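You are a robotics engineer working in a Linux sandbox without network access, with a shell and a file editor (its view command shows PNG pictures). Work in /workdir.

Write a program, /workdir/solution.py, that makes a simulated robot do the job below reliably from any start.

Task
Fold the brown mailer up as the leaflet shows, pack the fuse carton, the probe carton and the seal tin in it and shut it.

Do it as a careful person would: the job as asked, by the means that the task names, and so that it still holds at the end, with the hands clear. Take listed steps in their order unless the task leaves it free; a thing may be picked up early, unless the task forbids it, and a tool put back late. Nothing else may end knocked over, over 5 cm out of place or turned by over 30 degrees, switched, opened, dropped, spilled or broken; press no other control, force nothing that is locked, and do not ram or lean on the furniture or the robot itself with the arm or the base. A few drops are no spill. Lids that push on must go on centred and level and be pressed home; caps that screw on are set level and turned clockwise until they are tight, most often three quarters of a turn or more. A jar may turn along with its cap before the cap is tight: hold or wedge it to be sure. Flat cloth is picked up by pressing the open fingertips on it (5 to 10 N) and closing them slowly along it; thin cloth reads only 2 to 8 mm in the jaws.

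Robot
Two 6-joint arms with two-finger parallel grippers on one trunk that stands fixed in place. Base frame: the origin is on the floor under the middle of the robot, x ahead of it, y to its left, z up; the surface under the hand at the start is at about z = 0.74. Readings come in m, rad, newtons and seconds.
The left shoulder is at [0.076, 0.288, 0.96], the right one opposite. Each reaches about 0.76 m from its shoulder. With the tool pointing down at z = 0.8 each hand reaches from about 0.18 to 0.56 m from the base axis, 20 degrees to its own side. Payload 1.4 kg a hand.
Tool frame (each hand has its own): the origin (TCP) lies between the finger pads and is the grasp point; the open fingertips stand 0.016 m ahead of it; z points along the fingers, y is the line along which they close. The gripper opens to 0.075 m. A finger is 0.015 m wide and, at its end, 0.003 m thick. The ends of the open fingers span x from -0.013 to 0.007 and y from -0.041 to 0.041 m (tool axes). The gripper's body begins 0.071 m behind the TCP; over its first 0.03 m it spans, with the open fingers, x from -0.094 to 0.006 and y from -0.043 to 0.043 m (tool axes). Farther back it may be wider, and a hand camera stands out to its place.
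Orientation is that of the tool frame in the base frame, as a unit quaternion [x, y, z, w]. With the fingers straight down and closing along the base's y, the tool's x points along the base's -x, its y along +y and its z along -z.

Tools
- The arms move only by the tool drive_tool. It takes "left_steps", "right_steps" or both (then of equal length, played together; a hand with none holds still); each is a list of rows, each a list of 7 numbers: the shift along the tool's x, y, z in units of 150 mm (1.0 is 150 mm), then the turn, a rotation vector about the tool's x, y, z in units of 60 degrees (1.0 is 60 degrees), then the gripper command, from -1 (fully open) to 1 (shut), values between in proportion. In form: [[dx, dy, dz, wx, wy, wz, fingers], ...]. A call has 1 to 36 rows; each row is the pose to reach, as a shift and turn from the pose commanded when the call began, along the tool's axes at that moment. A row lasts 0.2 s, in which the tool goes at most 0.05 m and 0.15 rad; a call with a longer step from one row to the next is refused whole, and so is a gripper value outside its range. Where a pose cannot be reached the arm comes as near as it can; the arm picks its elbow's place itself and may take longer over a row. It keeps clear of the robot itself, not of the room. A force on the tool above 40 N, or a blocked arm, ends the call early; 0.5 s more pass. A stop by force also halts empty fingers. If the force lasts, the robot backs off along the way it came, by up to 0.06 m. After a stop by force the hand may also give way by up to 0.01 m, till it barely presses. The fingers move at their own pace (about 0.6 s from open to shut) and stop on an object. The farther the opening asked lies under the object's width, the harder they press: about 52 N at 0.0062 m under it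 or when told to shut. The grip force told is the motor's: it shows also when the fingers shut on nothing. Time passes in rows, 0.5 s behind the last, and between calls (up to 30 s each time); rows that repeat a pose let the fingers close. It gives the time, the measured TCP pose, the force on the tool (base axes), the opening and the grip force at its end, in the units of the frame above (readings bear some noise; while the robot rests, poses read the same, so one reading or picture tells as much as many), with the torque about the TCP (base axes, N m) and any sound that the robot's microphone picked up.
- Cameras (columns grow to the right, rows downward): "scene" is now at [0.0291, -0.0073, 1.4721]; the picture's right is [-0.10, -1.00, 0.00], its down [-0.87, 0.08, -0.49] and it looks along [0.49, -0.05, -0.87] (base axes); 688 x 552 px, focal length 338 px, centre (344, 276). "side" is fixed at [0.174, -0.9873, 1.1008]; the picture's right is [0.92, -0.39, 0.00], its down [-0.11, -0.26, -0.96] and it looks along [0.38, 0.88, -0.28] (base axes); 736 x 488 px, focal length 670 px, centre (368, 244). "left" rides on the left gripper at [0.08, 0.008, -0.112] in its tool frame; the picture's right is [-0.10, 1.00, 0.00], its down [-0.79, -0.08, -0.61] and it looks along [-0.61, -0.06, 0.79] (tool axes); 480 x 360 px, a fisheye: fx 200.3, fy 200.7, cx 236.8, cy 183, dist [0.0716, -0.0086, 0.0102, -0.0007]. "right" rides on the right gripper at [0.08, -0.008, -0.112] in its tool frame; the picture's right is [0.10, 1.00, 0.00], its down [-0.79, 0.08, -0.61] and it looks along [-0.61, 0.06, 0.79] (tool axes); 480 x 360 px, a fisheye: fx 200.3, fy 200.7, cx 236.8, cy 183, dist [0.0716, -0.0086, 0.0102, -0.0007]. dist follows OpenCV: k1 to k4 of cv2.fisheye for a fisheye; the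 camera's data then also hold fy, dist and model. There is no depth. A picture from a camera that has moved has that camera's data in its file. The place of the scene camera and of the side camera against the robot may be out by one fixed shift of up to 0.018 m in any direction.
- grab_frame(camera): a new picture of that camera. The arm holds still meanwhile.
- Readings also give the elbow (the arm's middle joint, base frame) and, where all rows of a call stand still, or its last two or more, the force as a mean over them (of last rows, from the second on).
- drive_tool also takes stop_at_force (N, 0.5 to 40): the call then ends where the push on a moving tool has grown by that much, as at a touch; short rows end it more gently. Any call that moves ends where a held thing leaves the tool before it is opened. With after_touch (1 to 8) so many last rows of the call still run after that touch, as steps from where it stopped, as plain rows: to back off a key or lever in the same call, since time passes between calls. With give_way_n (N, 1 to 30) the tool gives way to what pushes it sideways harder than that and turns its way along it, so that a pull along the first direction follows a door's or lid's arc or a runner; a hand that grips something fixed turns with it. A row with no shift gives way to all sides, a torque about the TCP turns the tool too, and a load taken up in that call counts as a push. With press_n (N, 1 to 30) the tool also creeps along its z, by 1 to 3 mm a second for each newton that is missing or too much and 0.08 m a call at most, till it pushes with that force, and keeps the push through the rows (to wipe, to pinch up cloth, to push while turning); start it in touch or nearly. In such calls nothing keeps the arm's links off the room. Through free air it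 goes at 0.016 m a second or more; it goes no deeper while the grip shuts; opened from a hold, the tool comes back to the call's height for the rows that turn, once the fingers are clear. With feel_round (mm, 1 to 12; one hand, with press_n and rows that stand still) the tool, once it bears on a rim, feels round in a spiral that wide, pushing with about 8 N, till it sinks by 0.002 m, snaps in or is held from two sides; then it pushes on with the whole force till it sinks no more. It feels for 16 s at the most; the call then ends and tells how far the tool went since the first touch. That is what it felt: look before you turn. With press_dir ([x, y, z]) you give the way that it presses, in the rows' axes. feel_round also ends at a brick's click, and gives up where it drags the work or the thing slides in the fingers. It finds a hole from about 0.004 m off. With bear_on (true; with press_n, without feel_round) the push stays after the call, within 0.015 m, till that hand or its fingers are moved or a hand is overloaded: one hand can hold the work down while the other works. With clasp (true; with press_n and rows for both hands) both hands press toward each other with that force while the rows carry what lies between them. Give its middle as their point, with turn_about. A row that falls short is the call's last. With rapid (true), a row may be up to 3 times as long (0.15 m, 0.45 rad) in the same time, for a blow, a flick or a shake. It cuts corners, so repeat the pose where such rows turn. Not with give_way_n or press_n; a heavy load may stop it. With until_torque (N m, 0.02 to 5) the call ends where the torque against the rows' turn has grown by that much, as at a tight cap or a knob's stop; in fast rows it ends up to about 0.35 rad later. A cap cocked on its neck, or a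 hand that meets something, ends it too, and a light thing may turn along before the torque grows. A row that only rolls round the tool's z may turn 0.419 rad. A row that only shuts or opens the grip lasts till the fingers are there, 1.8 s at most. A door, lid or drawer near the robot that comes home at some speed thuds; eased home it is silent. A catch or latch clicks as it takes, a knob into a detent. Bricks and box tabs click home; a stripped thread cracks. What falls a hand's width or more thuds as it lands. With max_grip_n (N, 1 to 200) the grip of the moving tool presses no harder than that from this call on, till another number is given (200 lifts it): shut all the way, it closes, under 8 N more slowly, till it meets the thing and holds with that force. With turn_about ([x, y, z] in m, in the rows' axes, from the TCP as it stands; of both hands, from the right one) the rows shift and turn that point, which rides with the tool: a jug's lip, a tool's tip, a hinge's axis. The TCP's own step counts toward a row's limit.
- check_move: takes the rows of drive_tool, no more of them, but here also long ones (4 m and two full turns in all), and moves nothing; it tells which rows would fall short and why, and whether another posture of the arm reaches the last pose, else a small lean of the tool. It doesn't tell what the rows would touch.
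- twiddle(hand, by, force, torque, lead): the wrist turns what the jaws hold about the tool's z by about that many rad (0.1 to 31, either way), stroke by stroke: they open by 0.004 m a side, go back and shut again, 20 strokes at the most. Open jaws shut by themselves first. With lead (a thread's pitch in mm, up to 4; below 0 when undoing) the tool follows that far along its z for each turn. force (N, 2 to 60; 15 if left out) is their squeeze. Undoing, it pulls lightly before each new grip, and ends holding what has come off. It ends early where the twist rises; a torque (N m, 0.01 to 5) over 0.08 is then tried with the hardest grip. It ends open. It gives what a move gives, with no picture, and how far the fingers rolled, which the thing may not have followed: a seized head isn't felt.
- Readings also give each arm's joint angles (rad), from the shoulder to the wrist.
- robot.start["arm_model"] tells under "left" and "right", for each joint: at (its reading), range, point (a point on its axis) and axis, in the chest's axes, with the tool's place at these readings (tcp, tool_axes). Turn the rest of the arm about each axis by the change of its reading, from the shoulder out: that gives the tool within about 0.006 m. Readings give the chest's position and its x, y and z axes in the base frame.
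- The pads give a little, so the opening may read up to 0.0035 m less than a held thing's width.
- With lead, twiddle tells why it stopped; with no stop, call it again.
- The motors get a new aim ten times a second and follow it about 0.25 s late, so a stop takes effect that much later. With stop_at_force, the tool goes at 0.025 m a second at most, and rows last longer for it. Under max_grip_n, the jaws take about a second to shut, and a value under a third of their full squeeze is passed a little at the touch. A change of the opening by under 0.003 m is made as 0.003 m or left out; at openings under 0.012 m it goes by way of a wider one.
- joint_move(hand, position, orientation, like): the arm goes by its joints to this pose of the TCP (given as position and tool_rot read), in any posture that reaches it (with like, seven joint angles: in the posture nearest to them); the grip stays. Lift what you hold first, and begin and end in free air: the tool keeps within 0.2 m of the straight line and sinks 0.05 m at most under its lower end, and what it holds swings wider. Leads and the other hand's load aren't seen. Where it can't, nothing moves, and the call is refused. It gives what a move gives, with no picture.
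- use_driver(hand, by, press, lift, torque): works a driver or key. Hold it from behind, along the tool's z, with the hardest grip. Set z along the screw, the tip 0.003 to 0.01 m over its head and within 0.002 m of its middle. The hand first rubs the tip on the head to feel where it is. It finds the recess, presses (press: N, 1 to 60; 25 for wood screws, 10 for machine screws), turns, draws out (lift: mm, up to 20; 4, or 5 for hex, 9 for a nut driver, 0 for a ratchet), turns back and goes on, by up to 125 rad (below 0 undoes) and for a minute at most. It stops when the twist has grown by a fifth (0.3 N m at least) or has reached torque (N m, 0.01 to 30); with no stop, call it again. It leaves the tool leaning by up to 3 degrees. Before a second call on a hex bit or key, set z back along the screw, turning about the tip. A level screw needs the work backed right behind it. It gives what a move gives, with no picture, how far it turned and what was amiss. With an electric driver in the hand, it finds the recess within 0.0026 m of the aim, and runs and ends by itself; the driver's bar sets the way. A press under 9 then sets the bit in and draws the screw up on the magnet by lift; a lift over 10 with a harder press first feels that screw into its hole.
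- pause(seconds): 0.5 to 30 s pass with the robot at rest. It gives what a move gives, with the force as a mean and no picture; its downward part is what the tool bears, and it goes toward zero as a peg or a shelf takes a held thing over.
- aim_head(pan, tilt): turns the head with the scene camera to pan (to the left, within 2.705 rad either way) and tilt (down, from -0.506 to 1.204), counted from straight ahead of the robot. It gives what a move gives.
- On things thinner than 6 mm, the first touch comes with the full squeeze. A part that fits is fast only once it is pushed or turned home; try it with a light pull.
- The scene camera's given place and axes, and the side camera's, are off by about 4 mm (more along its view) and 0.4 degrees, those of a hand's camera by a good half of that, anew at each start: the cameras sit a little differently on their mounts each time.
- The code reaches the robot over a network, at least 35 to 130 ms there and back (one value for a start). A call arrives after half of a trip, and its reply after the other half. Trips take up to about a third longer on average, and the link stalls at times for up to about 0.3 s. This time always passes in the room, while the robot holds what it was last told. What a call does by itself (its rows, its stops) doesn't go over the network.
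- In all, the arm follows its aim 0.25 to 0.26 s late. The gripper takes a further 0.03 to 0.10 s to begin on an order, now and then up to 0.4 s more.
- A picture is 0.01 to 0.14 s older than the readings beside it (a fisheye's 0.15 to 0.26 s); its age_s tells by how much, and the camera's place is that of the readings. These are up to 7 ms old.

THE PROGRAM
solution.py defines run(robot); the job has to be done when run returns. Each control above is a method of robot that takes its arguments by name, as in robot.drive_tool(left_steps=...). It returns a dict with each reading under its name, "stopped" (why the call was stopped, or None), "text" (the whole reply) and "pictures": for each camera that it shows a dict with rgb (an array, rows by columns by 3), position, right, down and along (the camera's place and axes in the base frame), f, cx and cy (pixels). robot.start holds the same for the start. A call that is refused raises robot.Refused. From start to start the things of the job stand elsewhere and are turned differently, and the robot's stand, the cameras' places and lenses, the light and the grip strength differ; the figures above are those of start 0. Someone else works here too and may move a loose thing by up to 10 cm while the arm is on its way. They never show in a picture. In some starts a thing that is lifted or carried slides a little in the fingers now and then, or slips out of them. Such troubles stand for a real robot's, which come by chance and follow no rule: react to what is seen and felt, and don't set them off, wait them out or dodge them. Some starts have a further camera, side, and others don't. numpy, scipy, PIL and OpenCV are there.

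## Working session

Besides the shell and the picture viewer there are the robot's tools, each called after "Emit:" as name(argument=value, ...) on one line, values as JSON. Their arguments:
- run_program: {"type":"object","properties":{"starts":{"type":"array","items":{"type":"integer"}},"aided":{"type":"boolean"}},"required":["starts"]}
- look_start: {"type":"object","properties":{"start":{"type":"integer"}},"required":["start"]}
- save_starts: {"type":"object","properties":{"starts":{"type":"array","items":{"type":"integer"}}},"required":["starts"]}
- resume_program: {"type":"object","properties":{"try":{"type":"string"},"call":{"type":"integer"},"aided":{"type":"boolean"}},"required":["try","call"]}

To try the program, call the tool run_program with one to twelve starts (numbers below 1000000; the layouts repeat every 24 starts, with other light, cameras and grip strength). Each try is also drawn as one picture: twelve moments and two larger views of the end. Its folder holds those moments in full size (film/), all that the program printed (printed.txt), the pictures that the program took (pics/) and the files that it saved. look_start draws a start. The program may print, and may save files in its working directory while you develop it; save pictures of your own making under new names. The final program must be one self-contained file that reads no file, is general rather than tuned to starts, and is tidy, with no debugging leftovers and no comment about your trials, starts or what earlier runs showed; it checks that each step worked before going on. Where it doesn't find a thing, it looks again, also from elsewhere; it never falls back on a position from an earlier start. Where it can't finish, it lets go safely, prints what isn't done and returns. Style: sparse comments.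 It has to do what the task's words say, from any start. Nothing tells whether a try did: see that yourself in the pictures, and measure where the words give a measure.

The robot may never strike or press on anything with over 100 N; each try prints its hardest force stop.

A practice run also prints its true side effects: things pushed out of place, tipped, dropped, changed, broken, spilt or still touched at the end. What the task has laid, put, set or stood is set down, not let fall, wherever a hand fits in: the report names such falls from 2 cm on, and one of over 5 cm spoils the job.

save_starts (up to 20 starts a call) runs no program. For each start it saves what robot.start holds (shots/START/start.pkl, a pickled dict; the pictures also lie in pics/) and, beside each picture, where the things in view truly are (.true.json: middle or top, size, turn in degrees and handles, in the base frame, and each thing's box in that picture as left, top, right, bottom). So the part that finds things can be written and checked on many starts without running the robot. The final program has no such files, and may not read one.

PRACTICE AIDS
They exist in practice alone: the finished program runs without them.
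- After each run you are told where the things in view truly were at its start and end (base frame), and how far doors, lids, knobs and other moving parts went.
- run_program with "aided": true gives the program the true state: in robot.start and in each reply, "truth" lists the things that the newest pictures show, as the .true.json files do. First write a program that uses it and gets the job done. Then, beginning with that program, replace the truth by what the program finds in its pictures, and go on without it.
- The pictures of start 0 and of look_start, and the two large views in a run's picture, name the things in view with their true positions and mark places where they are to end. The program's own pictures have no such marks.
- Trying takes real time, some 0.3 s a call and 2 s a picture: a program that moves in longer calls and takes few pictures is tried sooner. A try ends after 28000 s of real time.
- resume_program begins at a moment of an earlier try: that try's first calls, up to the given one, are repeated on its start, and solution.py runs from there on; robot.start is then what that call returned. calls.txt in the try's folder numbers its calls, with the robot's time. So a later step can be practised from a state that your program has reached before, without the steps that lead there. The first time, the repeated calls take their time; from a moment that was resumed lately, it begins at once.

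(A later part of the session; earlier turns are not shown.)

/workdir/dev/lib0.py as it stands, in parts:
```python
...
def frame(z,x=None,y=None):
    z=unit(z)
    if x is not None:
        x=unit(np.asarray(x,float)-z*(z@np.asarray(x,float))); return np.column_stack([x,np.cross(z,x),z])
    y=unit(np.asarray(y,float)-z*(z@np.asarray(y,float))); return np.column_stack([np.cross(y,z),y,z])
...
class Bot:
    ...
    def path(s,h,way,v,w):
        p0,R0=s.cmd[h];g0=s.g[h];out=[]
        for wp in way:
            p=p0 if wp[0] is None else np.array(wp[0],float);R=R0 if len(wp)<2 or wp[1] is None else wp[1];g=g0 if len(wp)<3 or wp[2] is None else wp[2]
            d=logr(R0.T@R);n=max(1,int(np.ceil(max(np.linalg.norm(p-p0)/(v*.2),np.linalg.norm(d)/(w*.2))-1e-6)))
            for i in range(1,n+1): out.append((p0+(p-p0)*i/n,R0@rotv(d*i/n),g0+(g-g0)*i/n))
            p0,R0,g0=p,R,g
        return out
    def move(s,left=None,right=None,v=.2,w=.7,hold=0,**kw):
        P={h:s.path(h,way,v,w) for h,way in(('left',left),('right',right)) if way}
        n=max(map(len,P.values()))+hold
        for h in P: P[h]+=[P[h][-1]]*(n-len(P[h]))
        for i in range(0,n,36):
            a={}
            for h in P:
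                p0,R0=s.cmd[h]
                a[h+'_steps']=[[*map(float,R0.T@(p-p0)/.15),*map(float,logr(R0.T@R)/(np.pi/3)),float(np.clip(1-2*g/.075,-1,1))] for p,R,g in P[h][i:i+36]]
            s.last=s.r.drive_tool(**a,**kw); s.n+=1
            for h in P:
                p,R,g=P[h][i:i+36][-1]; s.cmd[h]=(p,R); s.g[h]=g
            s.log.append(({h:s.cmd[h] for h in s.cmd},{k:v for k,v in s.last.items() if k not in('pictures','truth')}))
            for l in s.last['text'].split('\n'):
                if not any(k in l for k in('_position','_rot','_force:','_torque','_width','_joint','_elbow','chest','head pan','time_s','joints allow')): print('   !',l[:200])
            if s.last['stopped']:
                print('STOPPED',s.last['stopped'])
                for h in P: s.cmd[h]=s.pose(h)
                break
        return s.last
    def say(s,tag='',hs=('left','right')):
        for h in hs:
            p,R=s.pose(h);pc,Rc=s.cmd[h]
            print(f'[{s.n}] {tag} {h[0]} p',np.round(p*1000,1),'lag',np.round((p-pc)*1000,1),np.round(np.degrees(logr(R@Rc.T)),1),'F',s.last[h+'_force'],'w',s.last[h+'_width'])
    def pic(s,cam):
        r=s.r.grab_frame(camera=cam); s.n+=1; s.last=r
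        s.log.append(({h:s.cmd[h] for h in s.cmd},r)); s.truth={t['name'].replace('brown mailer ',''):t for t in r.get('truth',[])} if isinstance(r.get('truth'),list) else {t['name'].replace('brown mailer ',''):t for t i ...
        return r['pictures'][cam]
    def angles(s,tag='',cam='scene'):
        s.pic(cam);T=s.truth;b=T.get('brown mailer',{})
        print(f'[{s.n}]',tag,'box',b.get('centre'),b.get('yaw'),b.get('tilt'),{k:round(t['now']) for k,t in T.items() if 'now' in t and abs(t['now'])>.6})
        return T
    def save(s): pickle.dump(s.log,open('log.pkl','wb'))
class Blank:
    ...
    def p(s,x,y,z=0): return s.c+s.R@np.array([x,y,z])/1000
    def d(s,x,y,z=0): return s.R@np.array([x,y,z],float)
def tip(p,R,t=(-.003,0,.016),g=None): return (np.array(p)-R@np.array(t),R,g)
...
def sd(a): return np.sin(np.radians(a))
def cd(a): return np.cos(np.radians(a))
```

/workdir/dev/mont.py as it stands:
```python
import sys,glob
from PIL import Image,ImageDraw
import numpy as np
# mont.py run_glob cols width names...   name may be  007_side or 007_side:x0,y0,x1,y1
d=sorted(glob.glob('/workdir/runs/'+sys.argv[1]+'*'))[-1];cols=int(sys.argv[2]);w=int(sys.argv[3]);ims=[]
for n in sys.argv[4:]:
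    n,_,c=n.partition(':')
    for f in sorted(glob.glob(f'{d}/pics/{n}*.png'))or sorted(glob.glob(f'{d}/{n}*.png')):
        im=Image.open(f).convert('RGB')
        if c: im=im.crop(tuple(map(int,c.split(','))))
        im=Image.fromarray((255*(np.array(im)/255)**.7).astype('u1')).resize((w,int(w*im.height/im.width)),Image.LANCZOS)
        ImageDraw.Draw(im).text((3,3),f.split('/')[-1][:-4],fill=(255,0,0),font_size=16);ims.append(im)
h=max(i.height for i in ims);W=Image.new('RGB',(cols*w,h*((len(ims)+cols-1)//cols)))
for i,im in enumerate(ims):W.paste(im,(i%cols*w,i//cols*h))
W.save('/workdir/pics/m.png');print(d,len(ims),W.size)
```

```bash
cd /workdir; sed -i "s/'joints allow'))/'joints allow','mean force','mean torque'))/" dev/lib0.py; grep -v "mean force" runs/004*/printed.txt | head -22; ls runs/004*/pics | grep png | tr '\n' ' '; python3 dev/mont.py 004 4 480 0[1-3]?_right:180,80,400,245 0[1-3]?_side:200,200,460,395
```

```text
[1]  l p [408.9  85.4 773.7] lag [2.5 1.3 4.6] [ 0.  -0.3  0.6] F [-1.2, 0.6, 1.0] w 0.0
[1]  r p [ 298.3 -198.3  790.9] lag [2.2 1.5 1.3] [-0.3 -0.4 -0. ] F [0.2, -0.8, 1.1] w 0.0751
[2] 9 l p [408.2  85.8 766.1] lag [1.8 1.7 3. ] [ 0.1 -0.2  0.5] F [0.3, 0.5, 0.7] w 0.0
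[2] 9 r p [ 297.3 -199.1  783.7] lag [1.2 0.7 0.1] [-0.4 -0.1 -0.1] F [0.4, -0.3, 0.5] w 0.0751
[3] 6 l p [408.3  85.1 763.6] lag [1.9 1.  3.5] [ 0.1 -0.2  0.5] F [0.4, 0.2, 0.3] w 0.0
[3] 6 r p [ 297.5 -199.4  780.3] lag [ 1.4  0.4 -0.3] [-0.4 -0.2 -0.1] F [-0.3, -0.6, 0.7] w 0.0751
[4] 3 l p [408.9  84.8 761.4] lag [2.5 0.7 4.3] [ 0.1 -0.2  0.5] F [0.5, 0.6, 1.8] w 0.0
[4] 3 r p [ 297.4 -199.4  777.8] lag [1.3 0.4 0.2] [-0.4 -0.2 -0.1] F [-0.3, 0.0, 0.5] w 0.0751
[5] 0 l p [409.   85.  761.1] lag [2.6 0.9 7. ] [ 0.1 -0.2  0.5] F [-0.1, 0.1, 2.9] w 0.0
[5] 0 r p [ 297.6 -199.3  775.4] lag [1.5 0.5 0.8] [-0.4 -0.2  0. ] F [0.3, -0.1, 0.4] w 0.0751
[6] -3 l p [408.6  85.  761.1] lag [ 2.2  0.9 10. ] [ 0.1 -0.2  0.5] F [-0.2, 1.3, 4.8] w 0.0
[6] -3 r p [ 297.5 -199.3  775.2] lag [1.4 0.5 3.6] [-0.2 -0.3  0. ] F [-1.0, -1.7, 6.2] w 0.0748
[7] -6 l p [408.6  85.  760.8] lag [ 2.2  0.9 12.7] [ 0.1 -0.2  0.5] F [-1.1, 0.9, 6.4] w 0.0
[7] -6 r p [ 297.6 -199.3  775.4] lag [1.5 0.5 6.8] [ 0.5  0.  -0.3] F [-2.1, -3.1, 9.6] w 0.0748
[8] -9 l p [408.5  84.8 760.6] lag [ 2.1  0.7 15.5] [ 0.1 -0.2  0.5] F [-2.0, 3.2, 7.7] w 0.0
[8] -9 r p [ 297.6 -199.3  775.4] lag [1.5 0.5 6.8] [ 0.5  0.  -0.3] F [-1.1, -2.7, 9.7] w 0.0748
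[11] 256 r p [ 298.  -198.8  775.2] lag [-0.4 -4.5  4.6] [ 0.1  0.4 -0.9] F [-2.2, -6.2, 10.7] w 0.0748
[12] 252 r p [ 298.3 -198.2  774.8] lag [-1.6 -7.6  4.2] [-0.7  1.1 -1.3] F [-2.8, -8.1, 12.6] w 0.0751
[13] 248 r p [ 298.7 -197.5  774.5] lag [ -2.7 -10.7   3.9] [-1.3  1.6 -1.7] F [-3.6, -11.6, 17.0] w 0.0751
[14] 244 r p [ 299.  -197.1  774.2] lag [ -3.9 -14.    3.6] [-1.8  1.8 -1.9] F [-4.4, -12.2, 19.5] w 0.0751
[15] 240 r p [ 299.2 -196.4  773.9] lag [ -5.2 -17.    3.3] [-2.9  2.3 -1.9] F [-4.6, -13.8, 20.4] w 0.0751
[17]  box [0.389, 0.022, 0.741] -112.0 0 {}
000_left.png 000_right.png 000_scene.png 000_side.png 011_right.png 012_side.png 019_right.png 020_side.png 023_right.png 024_side.png 029_right.png 030_side.png 035_right.png 036_side.png 038_side.png /workdir/runs/004_start10 11 (1920, 1080)
```

View /workdir/pics/m.png

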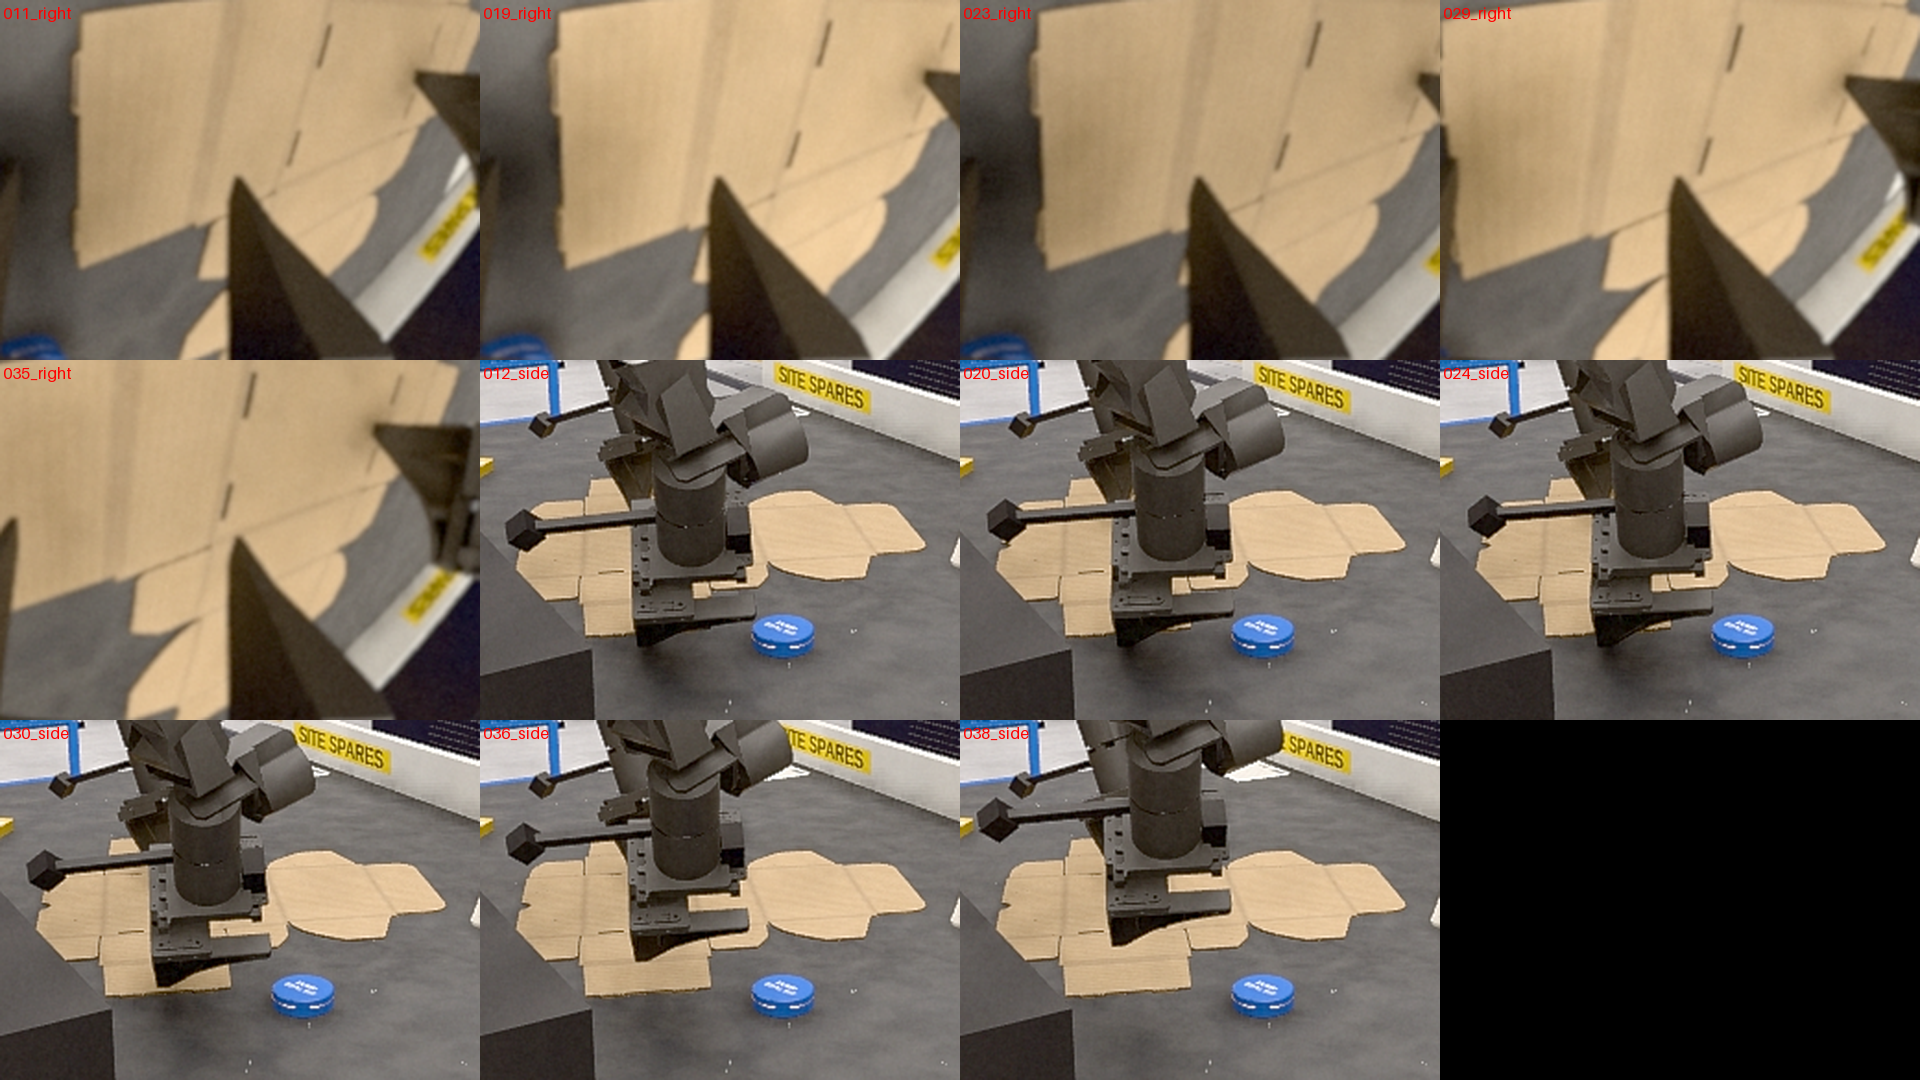

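```bash
cd /workdir; cat >> dev/lib0.py <<'E'
import builtins
_out=open('out.txt','w')
def print(*a,**k): builtins.print(*a,**k,file=_out,flush=True)
E
cat > solution.py <<'E'
import sys; sys.path.insert(0,'/workdir/dev')
from lib0 import *
def run(robot):
    b=Bot(robot); B=Blank((.389,.022),-112)
    RL=frame([.2,-.3,-1],x=[-1,1,0])
    b.move(left=[tip(B.p(-60,0,80),RL,g=0),tip(B.p(-60,0,15),RL),tip(B.p(-60,0,-10),RL)])
    for tilt in (12,30):
        R=frame(B.d(-sd(tilt),0,-cd(tilt)),x=B.d(0,-1,0))
        low=(-.003,.0375*np.sign(-R[2,1]),.016)
        b.move(right=[tip(B.p(245,0,60),R,low),tip(B.p(245,0,8),R,low)],hold=1); b.say(tilt,['right'])
        z=8; f0=b.last['right_force'][2]
        while z>-15:
            z-=1.5; b.move(right=[tip(B.p(245,0,z),R,low)],hold=2)
            if b.last['right_mean force'][2]>2: break
        b.say(z,['right']); b.pic('right')
        x=245; z+=.5
        while x>215:
            x-=2; b.move(right=[tip(B.p(x,0,z),R,low)],hold=2); b.say(x,['right'])
            if np.array(b.last['right_mean force'])@B.d(1,0,0)>5: break
        b.pic('right')
        r=x-98.4
        for a in (2,4,7,12,20,30):
            b.move(right=[tip(B.p(98.4+r*cd(a),0,z+r*sd(a)),R,low)],hold=2,v=.04); b.say(a,['right'])
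            if a in(4,12,30): b.angles(cam='right')
        b.move(right=[tip(B.p(260,0,60),R,low)],hold=2); b.angles(cam='right')
    b.save()
E
```

```text
(no output)
```

Emit:
run_program(starts=[10], aided=true)

```text
start 10: the program ran to its end; ended at 66 s after 60 calls; force stops 0; side effects: spares box is still touched; picture: runs/005_start10/film.png
truly, at the start (base frame, m): brown mailer middle [0.389, 0.022, 0.741], turned -112.0 degrees; fuse carton middle [0.289, 0.376, 0.748], turned 46.0 degrees; brown mailer inside top [0.393, 0.021, 0.743], turned -112.0 degrees; probe carton middle [0.585, 0.377, 0.75], turned 176.0 degrees; seal tin middle [0.393, -0.28, 0.748], turned -73.0 degrees; brown mailer left front ear middle [0.347, 0.171, 0.741], turned to -0.0 degrees (shut 90.0, open 0.0); brown mailer left inner wall middle [0.465, 0.214, 0.741], turned to 0.0 degrees (shut 90.0, open 0.0); brown mailer left wall top middle [0.452, 0.18, 0.741], turned to 0.0 degrees (shut 90.0, open 0.0); brown mailer left outer wall middle [0.438, 0.145, 0.741], turned to 0.0 degrees (shut 90.0, open 0.0); brown mailer front wall middle [0.3, 0.057, 0.741], turned to 0.0 degrees (shut 90.0, open 0.0); brown mailer left back ear middle [0.522, 0.101, 0.741], turned to 0.0 degrees (shut 90.0, open 0.0); brown mailer right inner wall middle [0.313, -0.17, 0.741], turned to 0.0 degrees (shut 90.0, open 0.0); brown mailer back wall middle [0.478, -0.013, 0.741], turned to -0.0 degrees (shut 90.0, open 0.0); brown mailer right wall top middle [0.326, -0.136, 0.741], turned to 0.0 degrees (shut 90.0, open 0.0); brown mailer right back ear middle [0.431, -0.127, 0.741], turned to 0.0 degrees (shut 90.0, open 0.0); brown mailer right front ear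 middle [0.256, -0.057, 0.741], turned to -0.0 degrees (shut 90.0, open 0.0)
truly, at the end (base frame, m): brown mailer middle [0.389, 0.023, 0.741], turned -113.0 degrees; fuse carton middle [0.289, 0.376, 0.748], turned 46.0 degrees; brown mailer inside top [0.393, 0.021, 0.743], turned -113.0 degrees; probe carton middle [0.585, 0.377, 0.75], turned 176.0 degrees; seal tin middle [0.393, -0.28, 0.748], turned -73.0 degrees; brown mailer left outer wall middle [0.44, 0.145, 0.742], turned to 0.0 degrees (shut 90.0, open 0.0); brown mailer right inner wall middle [0.309, -0.168, 0.742], turned to -0.7 degrees (shut 90.0, open 0.0); brown mailer left wall top middle [0.455, 0.18, 0.742], turned to -0.0 degrees (shut 90.0, open 0.0); brown mailer left front ear middle [0.35, 0.172, 0.742], turned to 0.0 degrees (shut 90.0, open 0.0); brown mailer right wall top middle [0.324, -0.134, 0.742], turned to -0.7 degrees (shut 90.0, open 0.0); brown mailer left back ear middle [0.523, 0.1, 0.742], turned to 0.0 degrees (shut 90.0, open 0.0); brown mailer front wall middle [0.301, 0.06, 0.742], turned to 0.0 degrees (shut 90.0, open 0.0); brown mailer back wall middle [0.478, -0.014, 0.742], turned to 0.0 degrees (shut 90.0, open 0.0); brown mailer right outer wall middle [0.338, -0.099, 0.742], turned to 0.7 degrees (shut 90.0, open 0.0); brown mailer left inner wall middle [0.469, 0.214, 0.742], turned to -0.0 degrees (shut 90.0, open 0.0); brown mailer right back ear middle [0.429, -0.126, 0.742], turned to 0.1 degrees (shut 90.0, open 0.0)
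truly, parts that move: brown mailer left front ear turns from 90 (shut) to 0 (open) degrees: -0 at the start, -0 to -0 on the way, 0 at the end; brown mailer left inner wall turns from 90 (shut) to 0 (open) degrees: 0 at the start, 0 to 0 on the way, -0 at the end; brown mailer left wall top turns from 90 (shut) to 0 (open) degrees: 0 at the start, 0 to 0 on the way, -0 at the end; brown mailer left outer wall turns from 90 (shut) to 0 (open) degrees: 0 at the start, 0 to 0 on the way, 0 at the end; brown mailer front wall turns from 90 (shut) to 0 (open) degrees: 0 at the start, 0 to 0 on the way, 0 at the end; brown mailer left back ear turns from 90 (shut) to 0 (open) degrees: 0 at the start, 0 to 0 on the way, 0 at the end; brown mailer right inner wall turns from 90 (shut) to 0 (open) degrees: 0 at the start, -0.7 to 11.2 on the way, -0.7 at the end; brown mailer back wall turns from 90 (shut) to 0 (open) degrees: -0 at the start, -0 to -0 on the way, 0 at the end
```

```bash
cd /workdir; d=$(ls -d runs/* | tail -1); cat $d/out.txt;  python3 dev/mont.py ${d#runs/} 4 480 0[1-9]?_right:120,60,400,270
```

```text
[2] 12 r p [ 308.6 -174.1  771.8] lag [ 1.7 -1.   0.4] [-0.1 -0.6  0.3] F [0.0, 0.2, 0.5] w 0.0751
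[9] -2.5 r p [ 309.2 -173.3  763.3] lag [ 2.3 -0.2  2.4] [-0.2 -0.5  0.1] F [-0.6, -1.1, 2.5] w 0.0751
[11] 243 r p [ 309.2 -173.1  763.3] lag [ 1.5 -1.8  1.9] [-0.2 -0.5  0.1] F [0.0, -1.1, 2.3] w 0.0751
[12] 241 r p [ 309.1 -172.8  763.1] lag [ 0.7 -3.4  1.7] [-0.5 -0.5  0.1] F [0.0, -2.6, 3.8] w 0.0751
[13] 239 r p [ 309.  -172.5  762.8] lag [-0.2 -5.   1.4] [-1.  -0.3  0.1] F [-0.3, -3.2, 3.0] w 0.0751
[14] 237 r p [ 309.  -172.1  762.4] lag [-0.9 -6.4  1. ] [-1.5 -0.2  0.2] F [-0.8, -3.5, 4.1] w 0.0751
[15] 235 r p [ 309.4 -167.   763. ] lag [-1.3 -3.2  1.6] [-0.9 -0.2  0.2] F [-0.6, -1.0, 1.6] w 0.0751
[16] 233 r p [ 309.4 -166.7  762.6] lag [-2.  -4.7  1.2] [-1.1  0.1  0.2] F [-0.7, -3.1, 2.7] w 0.0751
[17] 231 r p [ 309.3 -166.3  762.5] lag [-2.9 -6.2  1.1] [-1.3  0.2  0.3] F [-1.0, -2.5, 2.9] w 0.0751
[18] 229 r p [ 309.3 -166.   762.2] lag [-3.6 -7.7  0.8] [-1.8  0.3  0.3] F [-0.5, -2.6, 2.3] w 0.0751
[19] 227 r p [ 309.4 -165.8  762. ] lag [-4.3 -9.4  0.6] [-2.2  0.5  0.3] F [-0.4, -3.6, 3.7] w 0.0751
[20] 225 r p [ 309.7 -165.7  761.8] lag [ -4.7 -11.1   0.4] [-2.5  0.7  0.2] F [-1.2, -3.4, 3.0] w 0.0751
[21] 223 r p [ 309.8 -165.5  761.6] lag [ -5.4 -12.8   0.2] [-2.8  0.9  0.3] F [-0.3, -4.0, 4.4] w 0.0751
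[22] 221 r p [ 309.7 -165.2  761.3] lag [ -6.2 -14.3  -0.1] [-3.3  0.9  0.5] F [-1.2, -5.3, 4.4] w 0.0751
[23] 219 r p [ 309.7 -164.9  761.1] lag [ -7.  -15.9  -0.3] [-3.6  1.   0.4] F [-2.0, -4.9, 4.4] w 0.0751
[25] 2 r p [ 309.7 -164.8  761.3] lag [ -7.  -15.9  -4.4] [-3.6  1.   0.4] F [-1.2, -4.1, -0.1] w 0.0751
[26] 4 r p [ 309.3 -164.1  762.7] lag [ -7.5 -15.4  -7.2] [-3.8  1.4  0.2] F [0.0, -3.4, -0.2] w 0.0751
[27]  box [0.389, 0.022, 0.741] -112.0 0 {}
[28] 7 r p [ 308.5 -163.4  769. ] lag [ -8.5 -15.2  -7.1] [-3.7  1.6  0.2] F [0.0, -3.3, -1.4] w 0.0751
[29] 12 r p [ 307.9 -162.1  778.3] lag [ -9.8 -15.5  -8.2] [-3.8  1.9  0.1] F [0.0, -3.2, -1.7] w 0.0751
[30]  box [0.389, 0.023, 0.741] -112.0 0 {'right inner wall': 2, 'right wall top': 3, 'right outer wall': 4}
[31] 20 r p [ 308.5 -157.9  795.5] lag [-10.9 -15.6  -7.2] [-3.8  2.   0.1] F [-2.0, -3.2, 0.0] w 0.0751
[32] 30 r p [ 311.6 -150.   815.8] lag [-11.1 -16.   -5.9] [-4.   2.4  0.2] F [-1.5, -3.7, -0.2] w 0.0751
[33]  box [0.389, 0.023, 0.741] -113.0 0 {'right inner wall': 11, 'right wall top': 12, 'right outer wall': 12}
[35]  box [0.389, 0.023, 0.741] -113.0 0 {'right inner wall': -1, 'right wall top': -1, 'right outer wall': 1}
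[36] 30 r p [ 304.7 -180.   782.1] lag [1.1 1.3 1.5] [-0.1 -0.3 -0.2] F [-1.1, 0.2, 1.0] w 0.0751
[43] -2.5 r p [ 305.3 -180.7  773.1] lag [1.7 0.6 3. ] [-0.1 -0.1 -0.2] F [-0.8, -0.2, 2.4] w 0.0748
[45] 243 r p [ 304.8 -179.8  773.1] lag [ 0.4 -0.3  2.5] [-0.1 -0.  -0.1] F [-1.0, -0.5, 3.9] w 0.0751
[46] 241 r p [ 304.9 -179.3  773. ] lag [-0.2 -1.7  2.4] [-0.2  0.1 -0.3] F [-1.8, -3.0, 4.2] w 0.0751
[47] 239 r p [ 305.  -179.3  772.7] lag [-0.9 -3.5  2.1] [-0.3  0.3 -0.4] F [-1.8, -3.8, 5.6] w 0.0751
[48] 237 r p [ 305.1 -179.   772.5] lag [-1.5 -5.1  1.9] [-0.6  0.6 -0.7] F [-2.2, -5.6, 6.6] w 0.0751
[50] 2 r p [ 304.3 -176.1  772.8] lag [-2.3 -2.3 -2.6] [-0.7  0.7 -0.2] F [0.2, -0.1, -0.8] w 0.0751
[51] 4 r p [ 306.7 -175.8  777.1] lag [-0.  -2.2 -3.2] [-0.7  0.2 -0.2] F [0.5, 0.4, -0.3] w 0.0751
[52]  box [0.389, 0.023, 0.741] -113.0 0 {'right inner wall': -1, 'right wall top': -1, 'right outer wall': 1}
[53] 7 r p [ 307.1 -175.4  784.3] lag [ 0.1 -2.4 -3.2] [-0.6  0.1 -0.2] F [-0.3, -0.9, -0.4] w 0.0751
[54] 12 r p [ 306.8 -173.1  796.1] lag [-0.9 -2.  -3.3] [-0.4  0.3 -0.3] F [-0.7, 0.4, -0.4] w 0.0751
[55]  box [0.389, 0.023, 0.741] -113.0 0 {'right inner wall': -1, 'right wall top': -1, 'right outer wall': 1}
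[56] 20 r p [ 308.2 -167.5  815.3] lag [-1.5 -1.3 -2.7] [-0.2  0.1 -0.2] F [0.6, 0.6, -0.9] w 0.0751
[57] 30 r p [ 312.9 -156.4  838.5] lag [-0.7  0.3 -1.4] [ 0.2  0.3 -0. ] F [0.2, -1.1, -1.1] w 0.0751
[58]  box [0.389, 0.023, 0.741] -113.0 0 {'right inner wall': -1, 'right wall top': -1, 'right outer wall': 1}
[60]  box [0.389, 0.023, 0.741] -113.0 0 {'right inner wall': -1, 'right wall top': -1, 'right outer wall': 1}
/workdir/runs/005_start10 12 (1920, 1080)
```

View /workdir/pics/m.png

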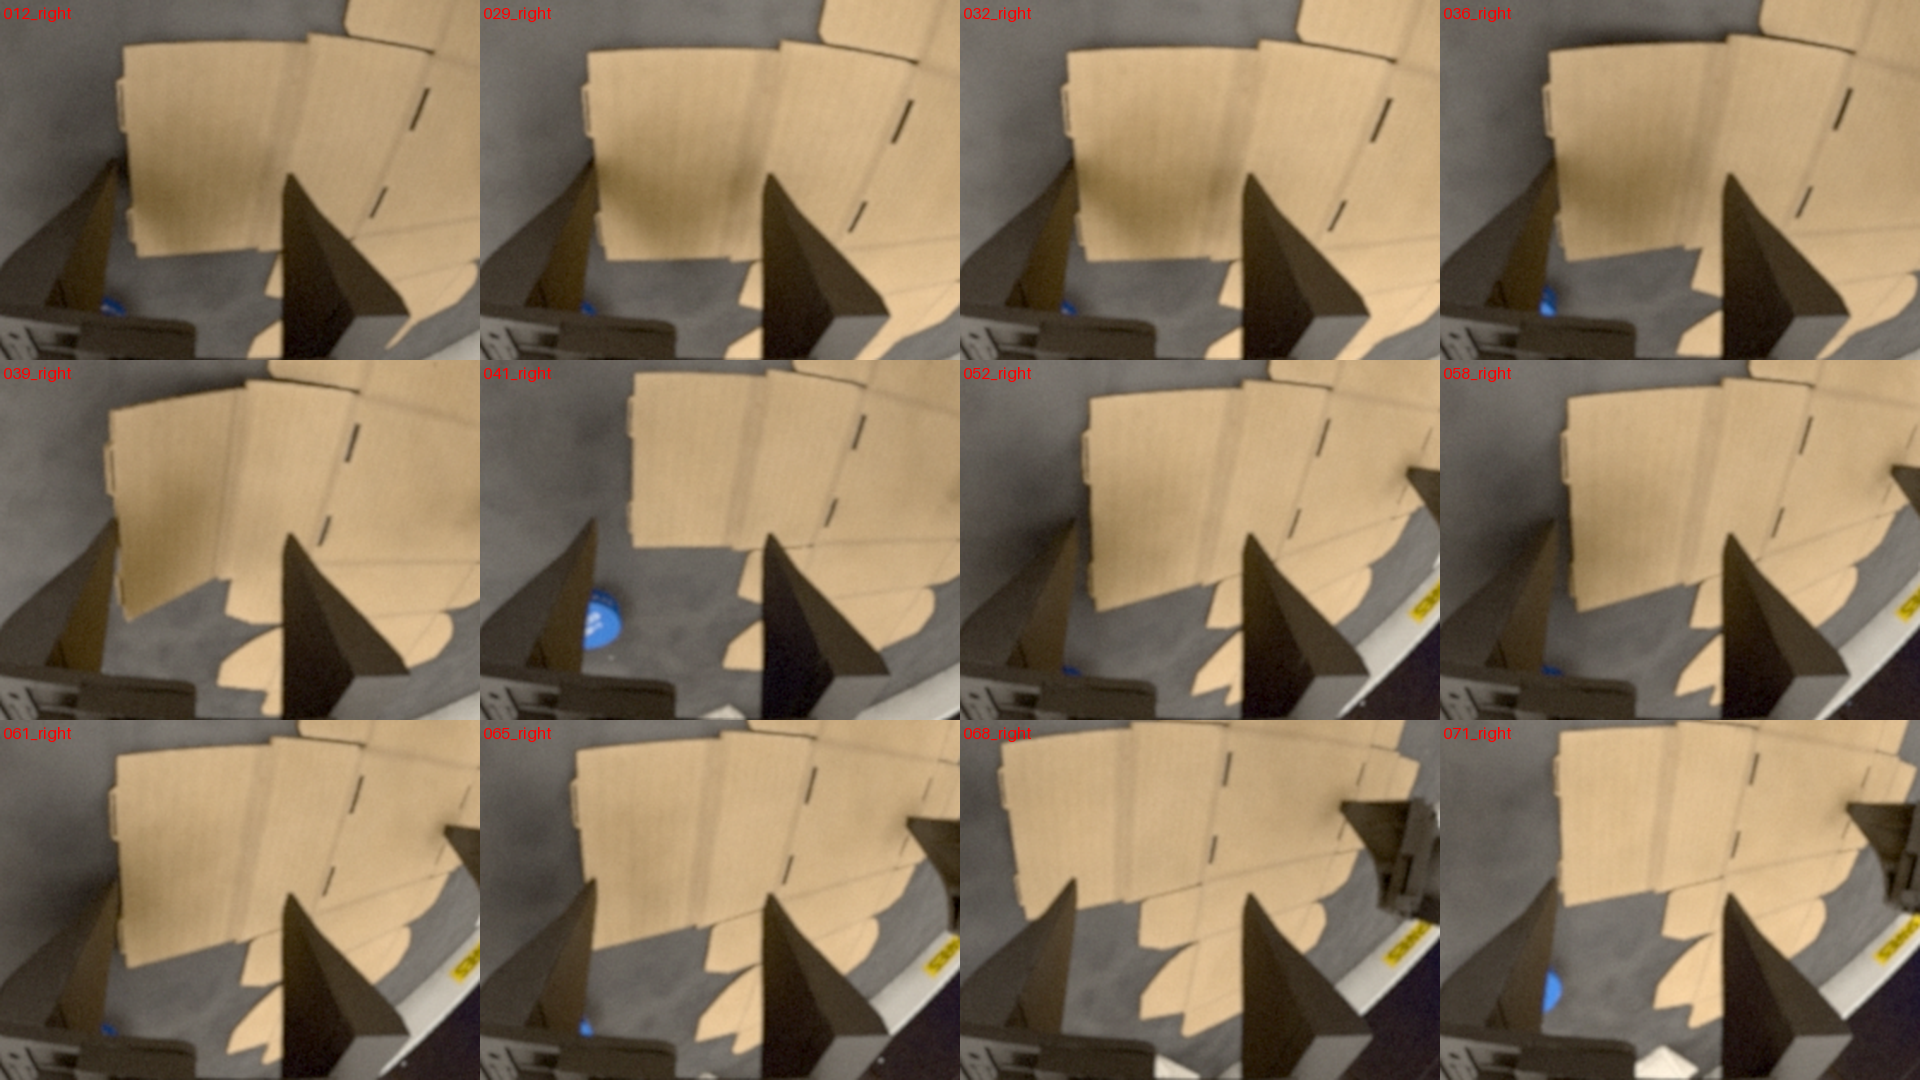

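```bash
cd /workdir
cat > solution.py <<'E'
import sys; sys.path.insert(0,'/workdir/dev')
from lib0 import *
def run(robot):
    b=Bot(robot); B=Blank((.431,.051),2)
    RL=frame([.3,-.5,-1],x=[-1,0,0])
    b.move(left=[tip(B.p(-30,75,80),RL,g=0),tip(B.p(-30,75,15),RL),tip(B.p(-30,75,-8),RL)]); b.say()
    tilt=12;X=-40
    R=frame(B.d(0,sd(tilt),-cd(tilt)),x=B.d(-1,0,0))
    low=(-.003,.0375*np.sign(-R[2,1]),.016)
    b.move(right=[tip(B.p(X,-140,60),R,low),tip(B.p(X,-140,8),R,low)],hold=1); b.say(tilt,['right'])
    z=8
    while z>-15:
        z-=1.5; b.move(right=[tip(B.p(X,-140,z),R,low)],hold=2)
        if b.last['right_mean force'][2]>2: break
    b.say(z,['right']); b.pic('right'); z+=1
    b.move(right=[tip(B.p(X,-110,z),R,low)],hold=2,v=.02); b.say('in',['right']); b.pic('right')
    def arc(a0,a1,r): return [tip(B.p(X,-61.5-r*cd(a),z+r*sd(a)),R,low) for a in np.linspace(a0,a1,int(abs(a1-a0)/6)+2)]
    b.move(right=arc(0,30,48),hold=2); b.say('up',['right']); b.angles(cam='right')
    for A in (45,60,80,100,120,140,155):
        b.move(right=arc(20,A,50),hold=2); b.say(A,['right']); b.angles(cam='right')
        b.move(right=arc(A,20,50),hold=2); b.angles('free',cam='right')
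    robot.pause(seconds=20); b.angles('20 s')
    b.move(right=arc(20,120,50),hold=2); b.angles(cam='right');  robot.pause(seconds=20)
    b.move(right=arc(120,20,50),hold=2); b.angles('held',cam='right')
    b.save()
E
```

```text
(no output)
```

Emit:
run_program(starts=[23], aided=true)

```text
start 23: the program ran to its end; ended at 125 s after 49 calls; force stops 0; side effects: spares box back is still touched; picture: runs/006_start23/film.png
truly, at the start (base frame, m): brown mailer middle [0.431, 0.051, 0.741], turned 2.0 degrees; fuse carton middle [0.232, 0.382, 0.748], turned 14.0 degrees; brown mailer inside top [0.431, 0.055, 0.743], turned 2.0 degrees; probe carton middle [0.26, 0.316, 0.75], turned -177.0 degrees; seal tin middle [0.248, -0.416, 0.748], turned -86.0 degrees; brown mailer left front ear middle [0.311, -0.047, 0.741], turned to -0.0 degrees (shut 90.0, open 0.0); brown mailer left lid wing middle [0.313, 0.237, 0.741], turned to 0.0 degrees (shut 90.0, open 0.0); brown mailer left back ear middle [0.305, 0.141, 0.741], turned to 0.0 degrees (shut 90.0, open 0.0); brown mailer left wall top middle [0.261, 0.046, 0.741], turned to 0.0 degrees (shut 90.0, open 0.0); brown mailer left inner wall middle [0.224, 0.045, 0.741], turned to 0.0 degrees (shut 90.0, open 0.0); brown mailer left outer wall middle [0.298, 0.047, 0.741], turned to 0.0 degrees (shut 90.0, open 0.0); brown mailer lid middle [0.425, 0.24, 0.741], turned to -0.0 degrees (shut 90.0, open 0.0); brown mailer front wall middle [0.433, -0.045, 0.741], turned to 0.0 degrees (shut 90.0, open 0.0); brown mailer back wall middle [0.428, 0.146, 0.741], turned to -0.0 degrees (shut 90.0, open 0.0); brown mailer tuck flap middle [0.423, 0.33, 0.741], turned to -0.0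 degrees (shut 90.0, open 0.0); brown mailer right lid wing middle [0.538, 0.244, 0.741], turned to 0.0 degrees (shut 90.0, open 0.0)
truly, at the end (base frame, m): brown mailer middle [0.433, 0.051, 0.742], turned 0.0 degrees; fuse carton middle [0.232, 0.382, 0.748], turned 14.0 degrees; brown mailer inside top [0.433, 0.055, 0.743], turned 0.0 degrees; probe carton middle [0.26, 0.316, 0.75], turned -177.0 degrees; seal tin middle [0.248, -0.416, 0.748], turned -86.0 degrees; brown mailer back wall middle [0.433, 0.147, 0.741], turned to 0.0 degrees (shut 90.0, open 0.0); brown mailer front wall middle [0.432, -0.044, 0.742], turned to -0.1 degrees (shut 90.0, open 0.0); brown mailer left front ear middle [0.309, -0.042, 0.742], turned to -0.0 degrees (shut 90.0, open 0.0); brown mailer left back ear middle [0.311, 0.146, 0.742], turned to 0.0 degrees (shut 90.0, open 0.0); brown mailer lid middle [0.434, 0.241, 0.742], turned to 0.0 degrees (shut 90.0, open 0.0); brown mailer left outer wall middle [0.3, 0.052, 0.742], turned to 0.0 degrees (shut 90.0, open 0.0); brown mailer left lid wing middle [0.321, 0.242, 0.742], turned to 0.0 degrees (shut 90.0, open 0.0); brown mailer left wall top middle [0.263, 0.052, 0.742], turned to -0.0 degrees (shut 90.0, open 0.0); brown mailer right back ear middle [0.556, 0.145, 0.742], turned to 0.1 degrees (shut 90.0, open 0.0); brown mailer right front ear middle [0.554, -0.044, 0.742], turned to -0.0 degrees (shut 90.0, open 0.0); brown mailer right lid wing middle [0.546, 0.241, 0.742], turned to 0.0 degrees (shut 90.0, open 0.0)
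truly, parts that move: brown mailer left front ear turns from 90 (shut) to 0 (open) degrees: -0 at the start, -0 to -0 on the way, -0 at the end; brown mailer left lid wing turns from 90 (shut) to 0 (open) degrees: 0 at the start, 0 to 0 on the way, 0 at the end; brown mailer left back ear turns from 90 (shut) to 0 (open) degrees: 0 at the start, 0 to 0 on the way, 0 at the end; brown mailer left wall top turns from 90 (shut) to 0 (open) degrees: 0 at the start, 0 to 0 on the way, -0 at the end; brown mailer left inner wall turns from 90 (shut) to 0 (open) degrees: 0 at the start, 0 to 0 on the way, -0 at the end; brown mailer left outer wall turns from 90 (shut) to 0 (open) degrees: 0 at the start, 0 to 1.8 on the way, 0 at the end; brown mailer lid turns from 90 (shut) to 0 (open) degrees: -0 at the start, -0 to 0.2 on the way, 0 at the end; brown mailer front wall turns from 90 (shut) to 0 (open) degrees: 0 at the start, -0.1 to 6.5 on the way, -0.1 at the end
```

```bash
cd /workdir; d=$(ls -d runs/* | tail -1); cat $d/out.txt;  python3 dev/mont.py ${d#runs/} 6 320 0[1-9]?_right:100,30,420,270
```

```text
[1]  l p [396.1 126.6 757.7] lag [ 4.7 -4.9 12.6] [-1.6 -0.4 -0.2] F [-2.7, 1.8, 7.0] w 0.0
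[1]  r p [ 261.4  -75.4 1007.7] lag [ 0.1 -0.1  0. ] [0. 0. 0.] F [0.6, -0.3, 0.7] w 0.075
[2] 12 r p [392.3 -56.1 774.9] lag [0.6 1.  3.5] [-0.2 -0.4 -0.1] F [-0.6, -1.1, 1.6] w 0.075
[9] -2.5 r p [392.7 -57.1 764.4] lag [ 1.  -0.   3.5] [-0.3 -0.3 -0.1] F [0.4, -0.4, 1.7] w 0.075
[11] in r p [390.2 -45.4 763. ] lag [ -0.5 -18.3   1.1] [-3.4  0.4 -0.5] F [-1.4, -4.6, 2.3] w 0.075
[13] up r p [390.6 -44.3 774.6] lag [  0.1 -24.1 -11.3] [-4.6  0.8 -0.4] F [0.9, -3.6, -1.0] w 0.075
[14]  box [0.433, 0.049, 0.745] 2.0 3 {'back wall': 3, 'front wall': 1}
[15] 45 r p [390.5 -42.7 785.5] lag [  0.3 -28.7 -11.8] [-5.5  0.7 -0.5] F [1.0, -4.4, -1.4] w 0.075
[16]  box [0.433, 0.049, 0.748] 2.0 6 {'back wall': 6, 'front wall': 2}
[18] free box [0.433, 0.049, 0.745] 2.0 3 {'back wall': 3, 'front wall': 2}
[19] 60 r p [390.7 -39.5 796.9] lag [  0.8 -35.9  -8.3] [-7.2  0.8 -0.6] F [-0.2, -7.0, 0.1] w 0.075
[20]  box [0.433, 0.049, 0.751] 2.0 9 {'back wall': 9, 'front wall': 4}
[22] free box [0.433, 0.049, 0.745] 2.0 3 {'back wall': 3, 'front wall': 3}
[23] 80 r p [390.  -36.  803.8] lag [  0.7 -48.7  -7.4] [-9.6  0.9 -0.8] F [-0.4, -9.2, 0.8] w 0.075
[24]  box [0.433, 0.05, 0.754] 2.0 11 {'back wall': 11, 'front wall': 5}
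[26] free box [0.433, 0.049, 0.745] 1.0 3 {'back wall': 3, 'front wall': 3}
[27] 100 r p [388.4 -32.5 803.4] lag [ -0.3 -62.5  -7.8] [-12.5   1.6  -0.9] F [-0.3, -11.0, 0.6] w 0.075
[28]  box [0.433, 0.051, 0.754] 1.0 11 {'back wall': 11, 'front wall': 6, 'left outer wall': 1}
[30] free box [0.432, 0.05, 0.745] 1.0 3 {'back wall': 3, 'front wall': 3, 'left outer wall': 1}
[31] 120 r p [385.5 -29.2 797.2] lag [ -2.6 -75.6  -8. ] [-15.5   2.5  -0.8] F [0.2, -13.4, 1.3] w 0.075
[32]  box [0.432, 0.053, 0.752] 0.0 10 {'back wall': 10, 'front wall': 6, 'left outer wall': 2}
[34] free box [0.432, 0.052, 0.745] 0.0 3 {'back wall': 3, 'front wall': 3, 'left outer wall': 1}
[35] 140 r p [383.8 -28.2 781.4] lag [ -3.9 -87.8 -12.7] [-17.8   2.9  -0.8] F [-1.7, -15.5, 1.5] w 0.075
[36]  box [0.431, 0.054, 0.747] 0.0 5 {'back wall': 5, 'front wall': 6, 'left outer wall': 1}
[38] free box [0.432, 0.053, 0.742] 0.0 0 {}
[39] 155 r p [387.2  65.5 784.9] lag [-0.2 -1.2  1.8] [-0.1  0.3 -0. ] F [-1.1, -0.4, -0.3] w 0.075
[40]  box [0.432, 0.053, 0.742] 0.0 0 {}
[42] free box [0.432, 0.053, 0.742] 0.0 0 {}
[43] 20 s box [0.432, 0.052, 0.742] 0.0 0 {}
[45]  box [0.432, 0.052, 0.742] 0.0 0 {}
[47] held box [0.433, 0.051, 0.742] 0.0 0 {}
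/workdir/runs/006_start23 19 (1920, 960)
```

View /workdir/pics/m.png

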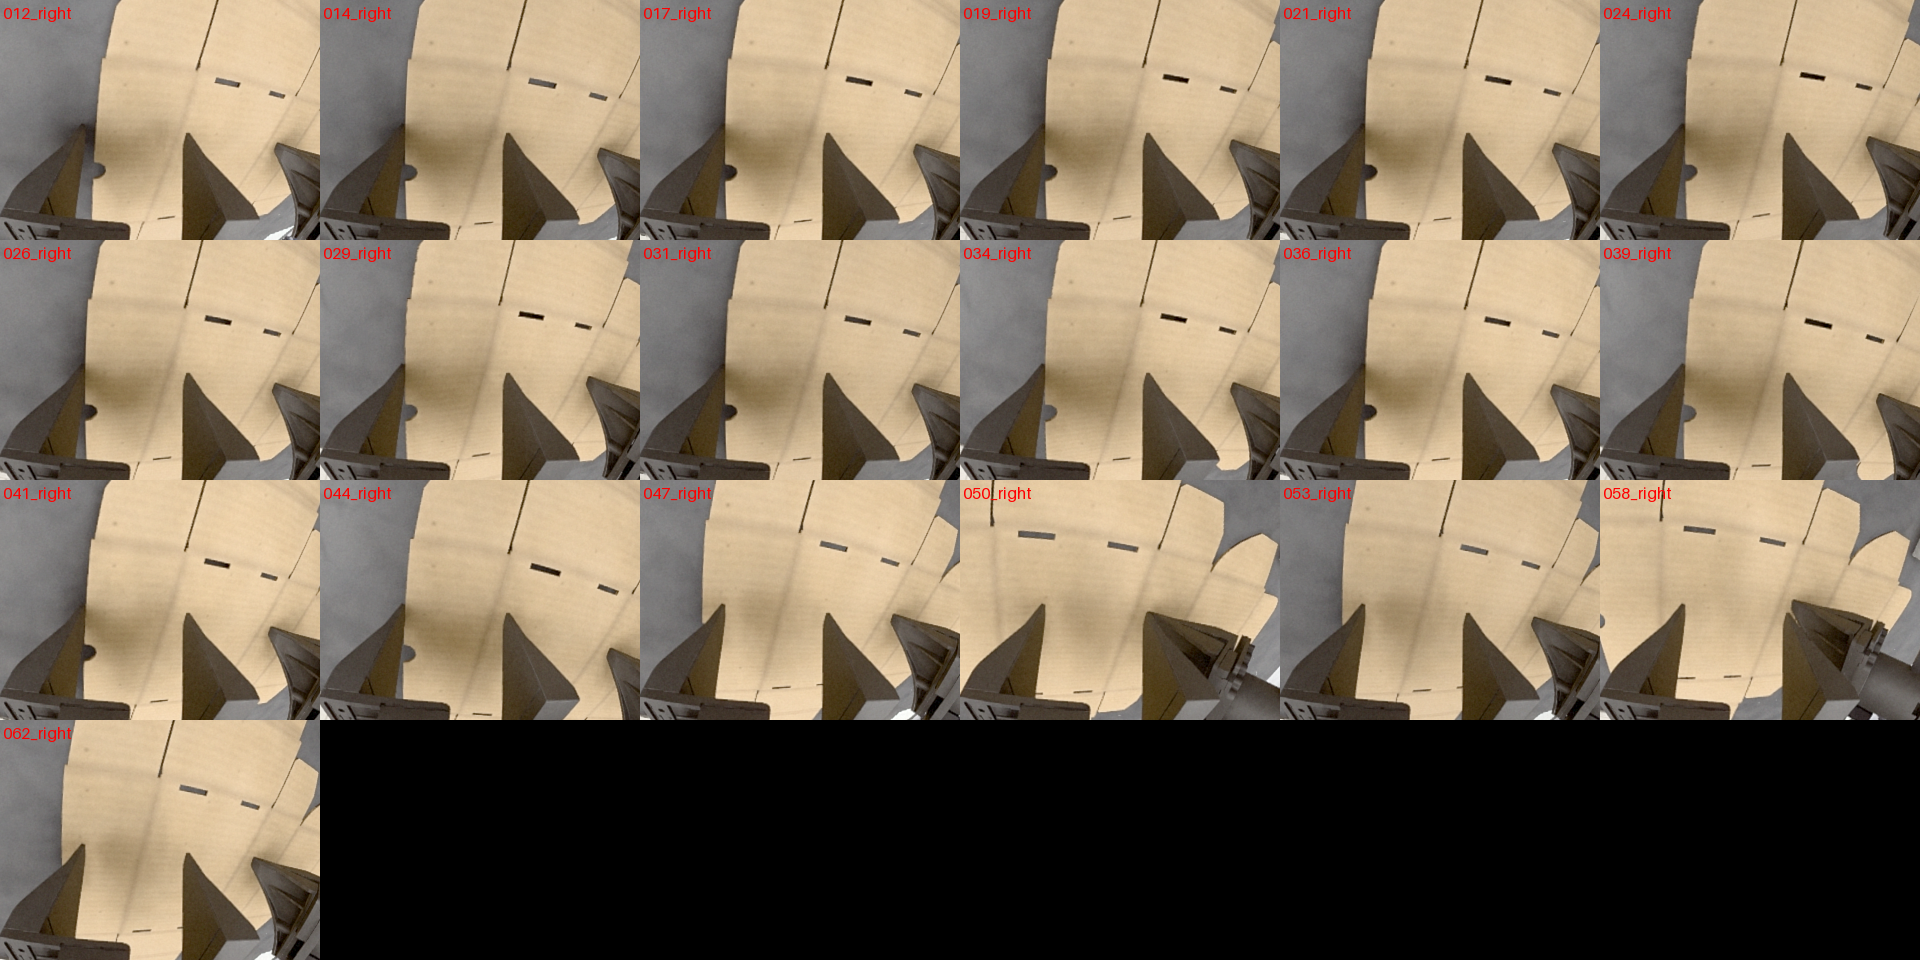

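```bash
cd /workdir; cat > solution.py <<'E'
import sys; sys.path.insert(0,'/workdir/dev')
from lib0 import *
def run(robot):
    b=Bot(robot); B=Blank((.431,.051),2)
    RL=frame([.45,-.7,-1],x=[0,0,1])
    RL=frame([.3,-.7,-1],x=[-1,0,0])
    b.move(left=[tip(B.p(60,-10,80),RL,g=0),tip(B.p(60,-10,15),RL),tip(B.p(60,-10,-8),RL)]); b.say()
    tilt=12;X=-65
    R=frame(B.d(0,sd(tilt),-cd(tilt)),x=B.d(-1,0,0))
    low=(-.003,.0375*np.sign(-R[2,1]),.016)
    b.move(right=[tip(B.p(X,-138,60),R,low),tip(B.p(X,-138,8),R,low)],hold=1); b.say(tilt,['right'])
    z=-1.5
    b.move(right=[tip(B.p(X,-138,z),R,low),tip(B.p(X,-114,z),R,low)],hold=2,v=.02); b.say('in',['right']); b.pic('right')
    def arc(a0,a1,r): return [tip(B.p(X,-61.5-r*cd(a),z+r*sd(a)+8),R,low) for a in np.linspace(a0,a1,int(abs(a1-a0)/6)+2)]
    b.move(right=arc(0,45,53),hold=2); b.say('up',['right']); b.angles(cam='right')
    a=45
    for A in (60,80,100,120,140,155):
        b.move(right=arc(a,A,45),hold=2); b.say(A,['right']); b.angles(cam='right'); a=max(10,A-70)
        b.move(right=arc(A,a,45),hold=2); b.angles('free',cam='right')
    robot.pause(seconds=20); b.angles('20 s')
    b.move(right=arc(a,155,45),hold=2); b.angles(cam='right');  robot.pause(seconds=20)
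    b.move(right=arc(155,a,45),hold=2); b.angles('held',cam='right')
    b.save()
E
```

```text
(no output)
```

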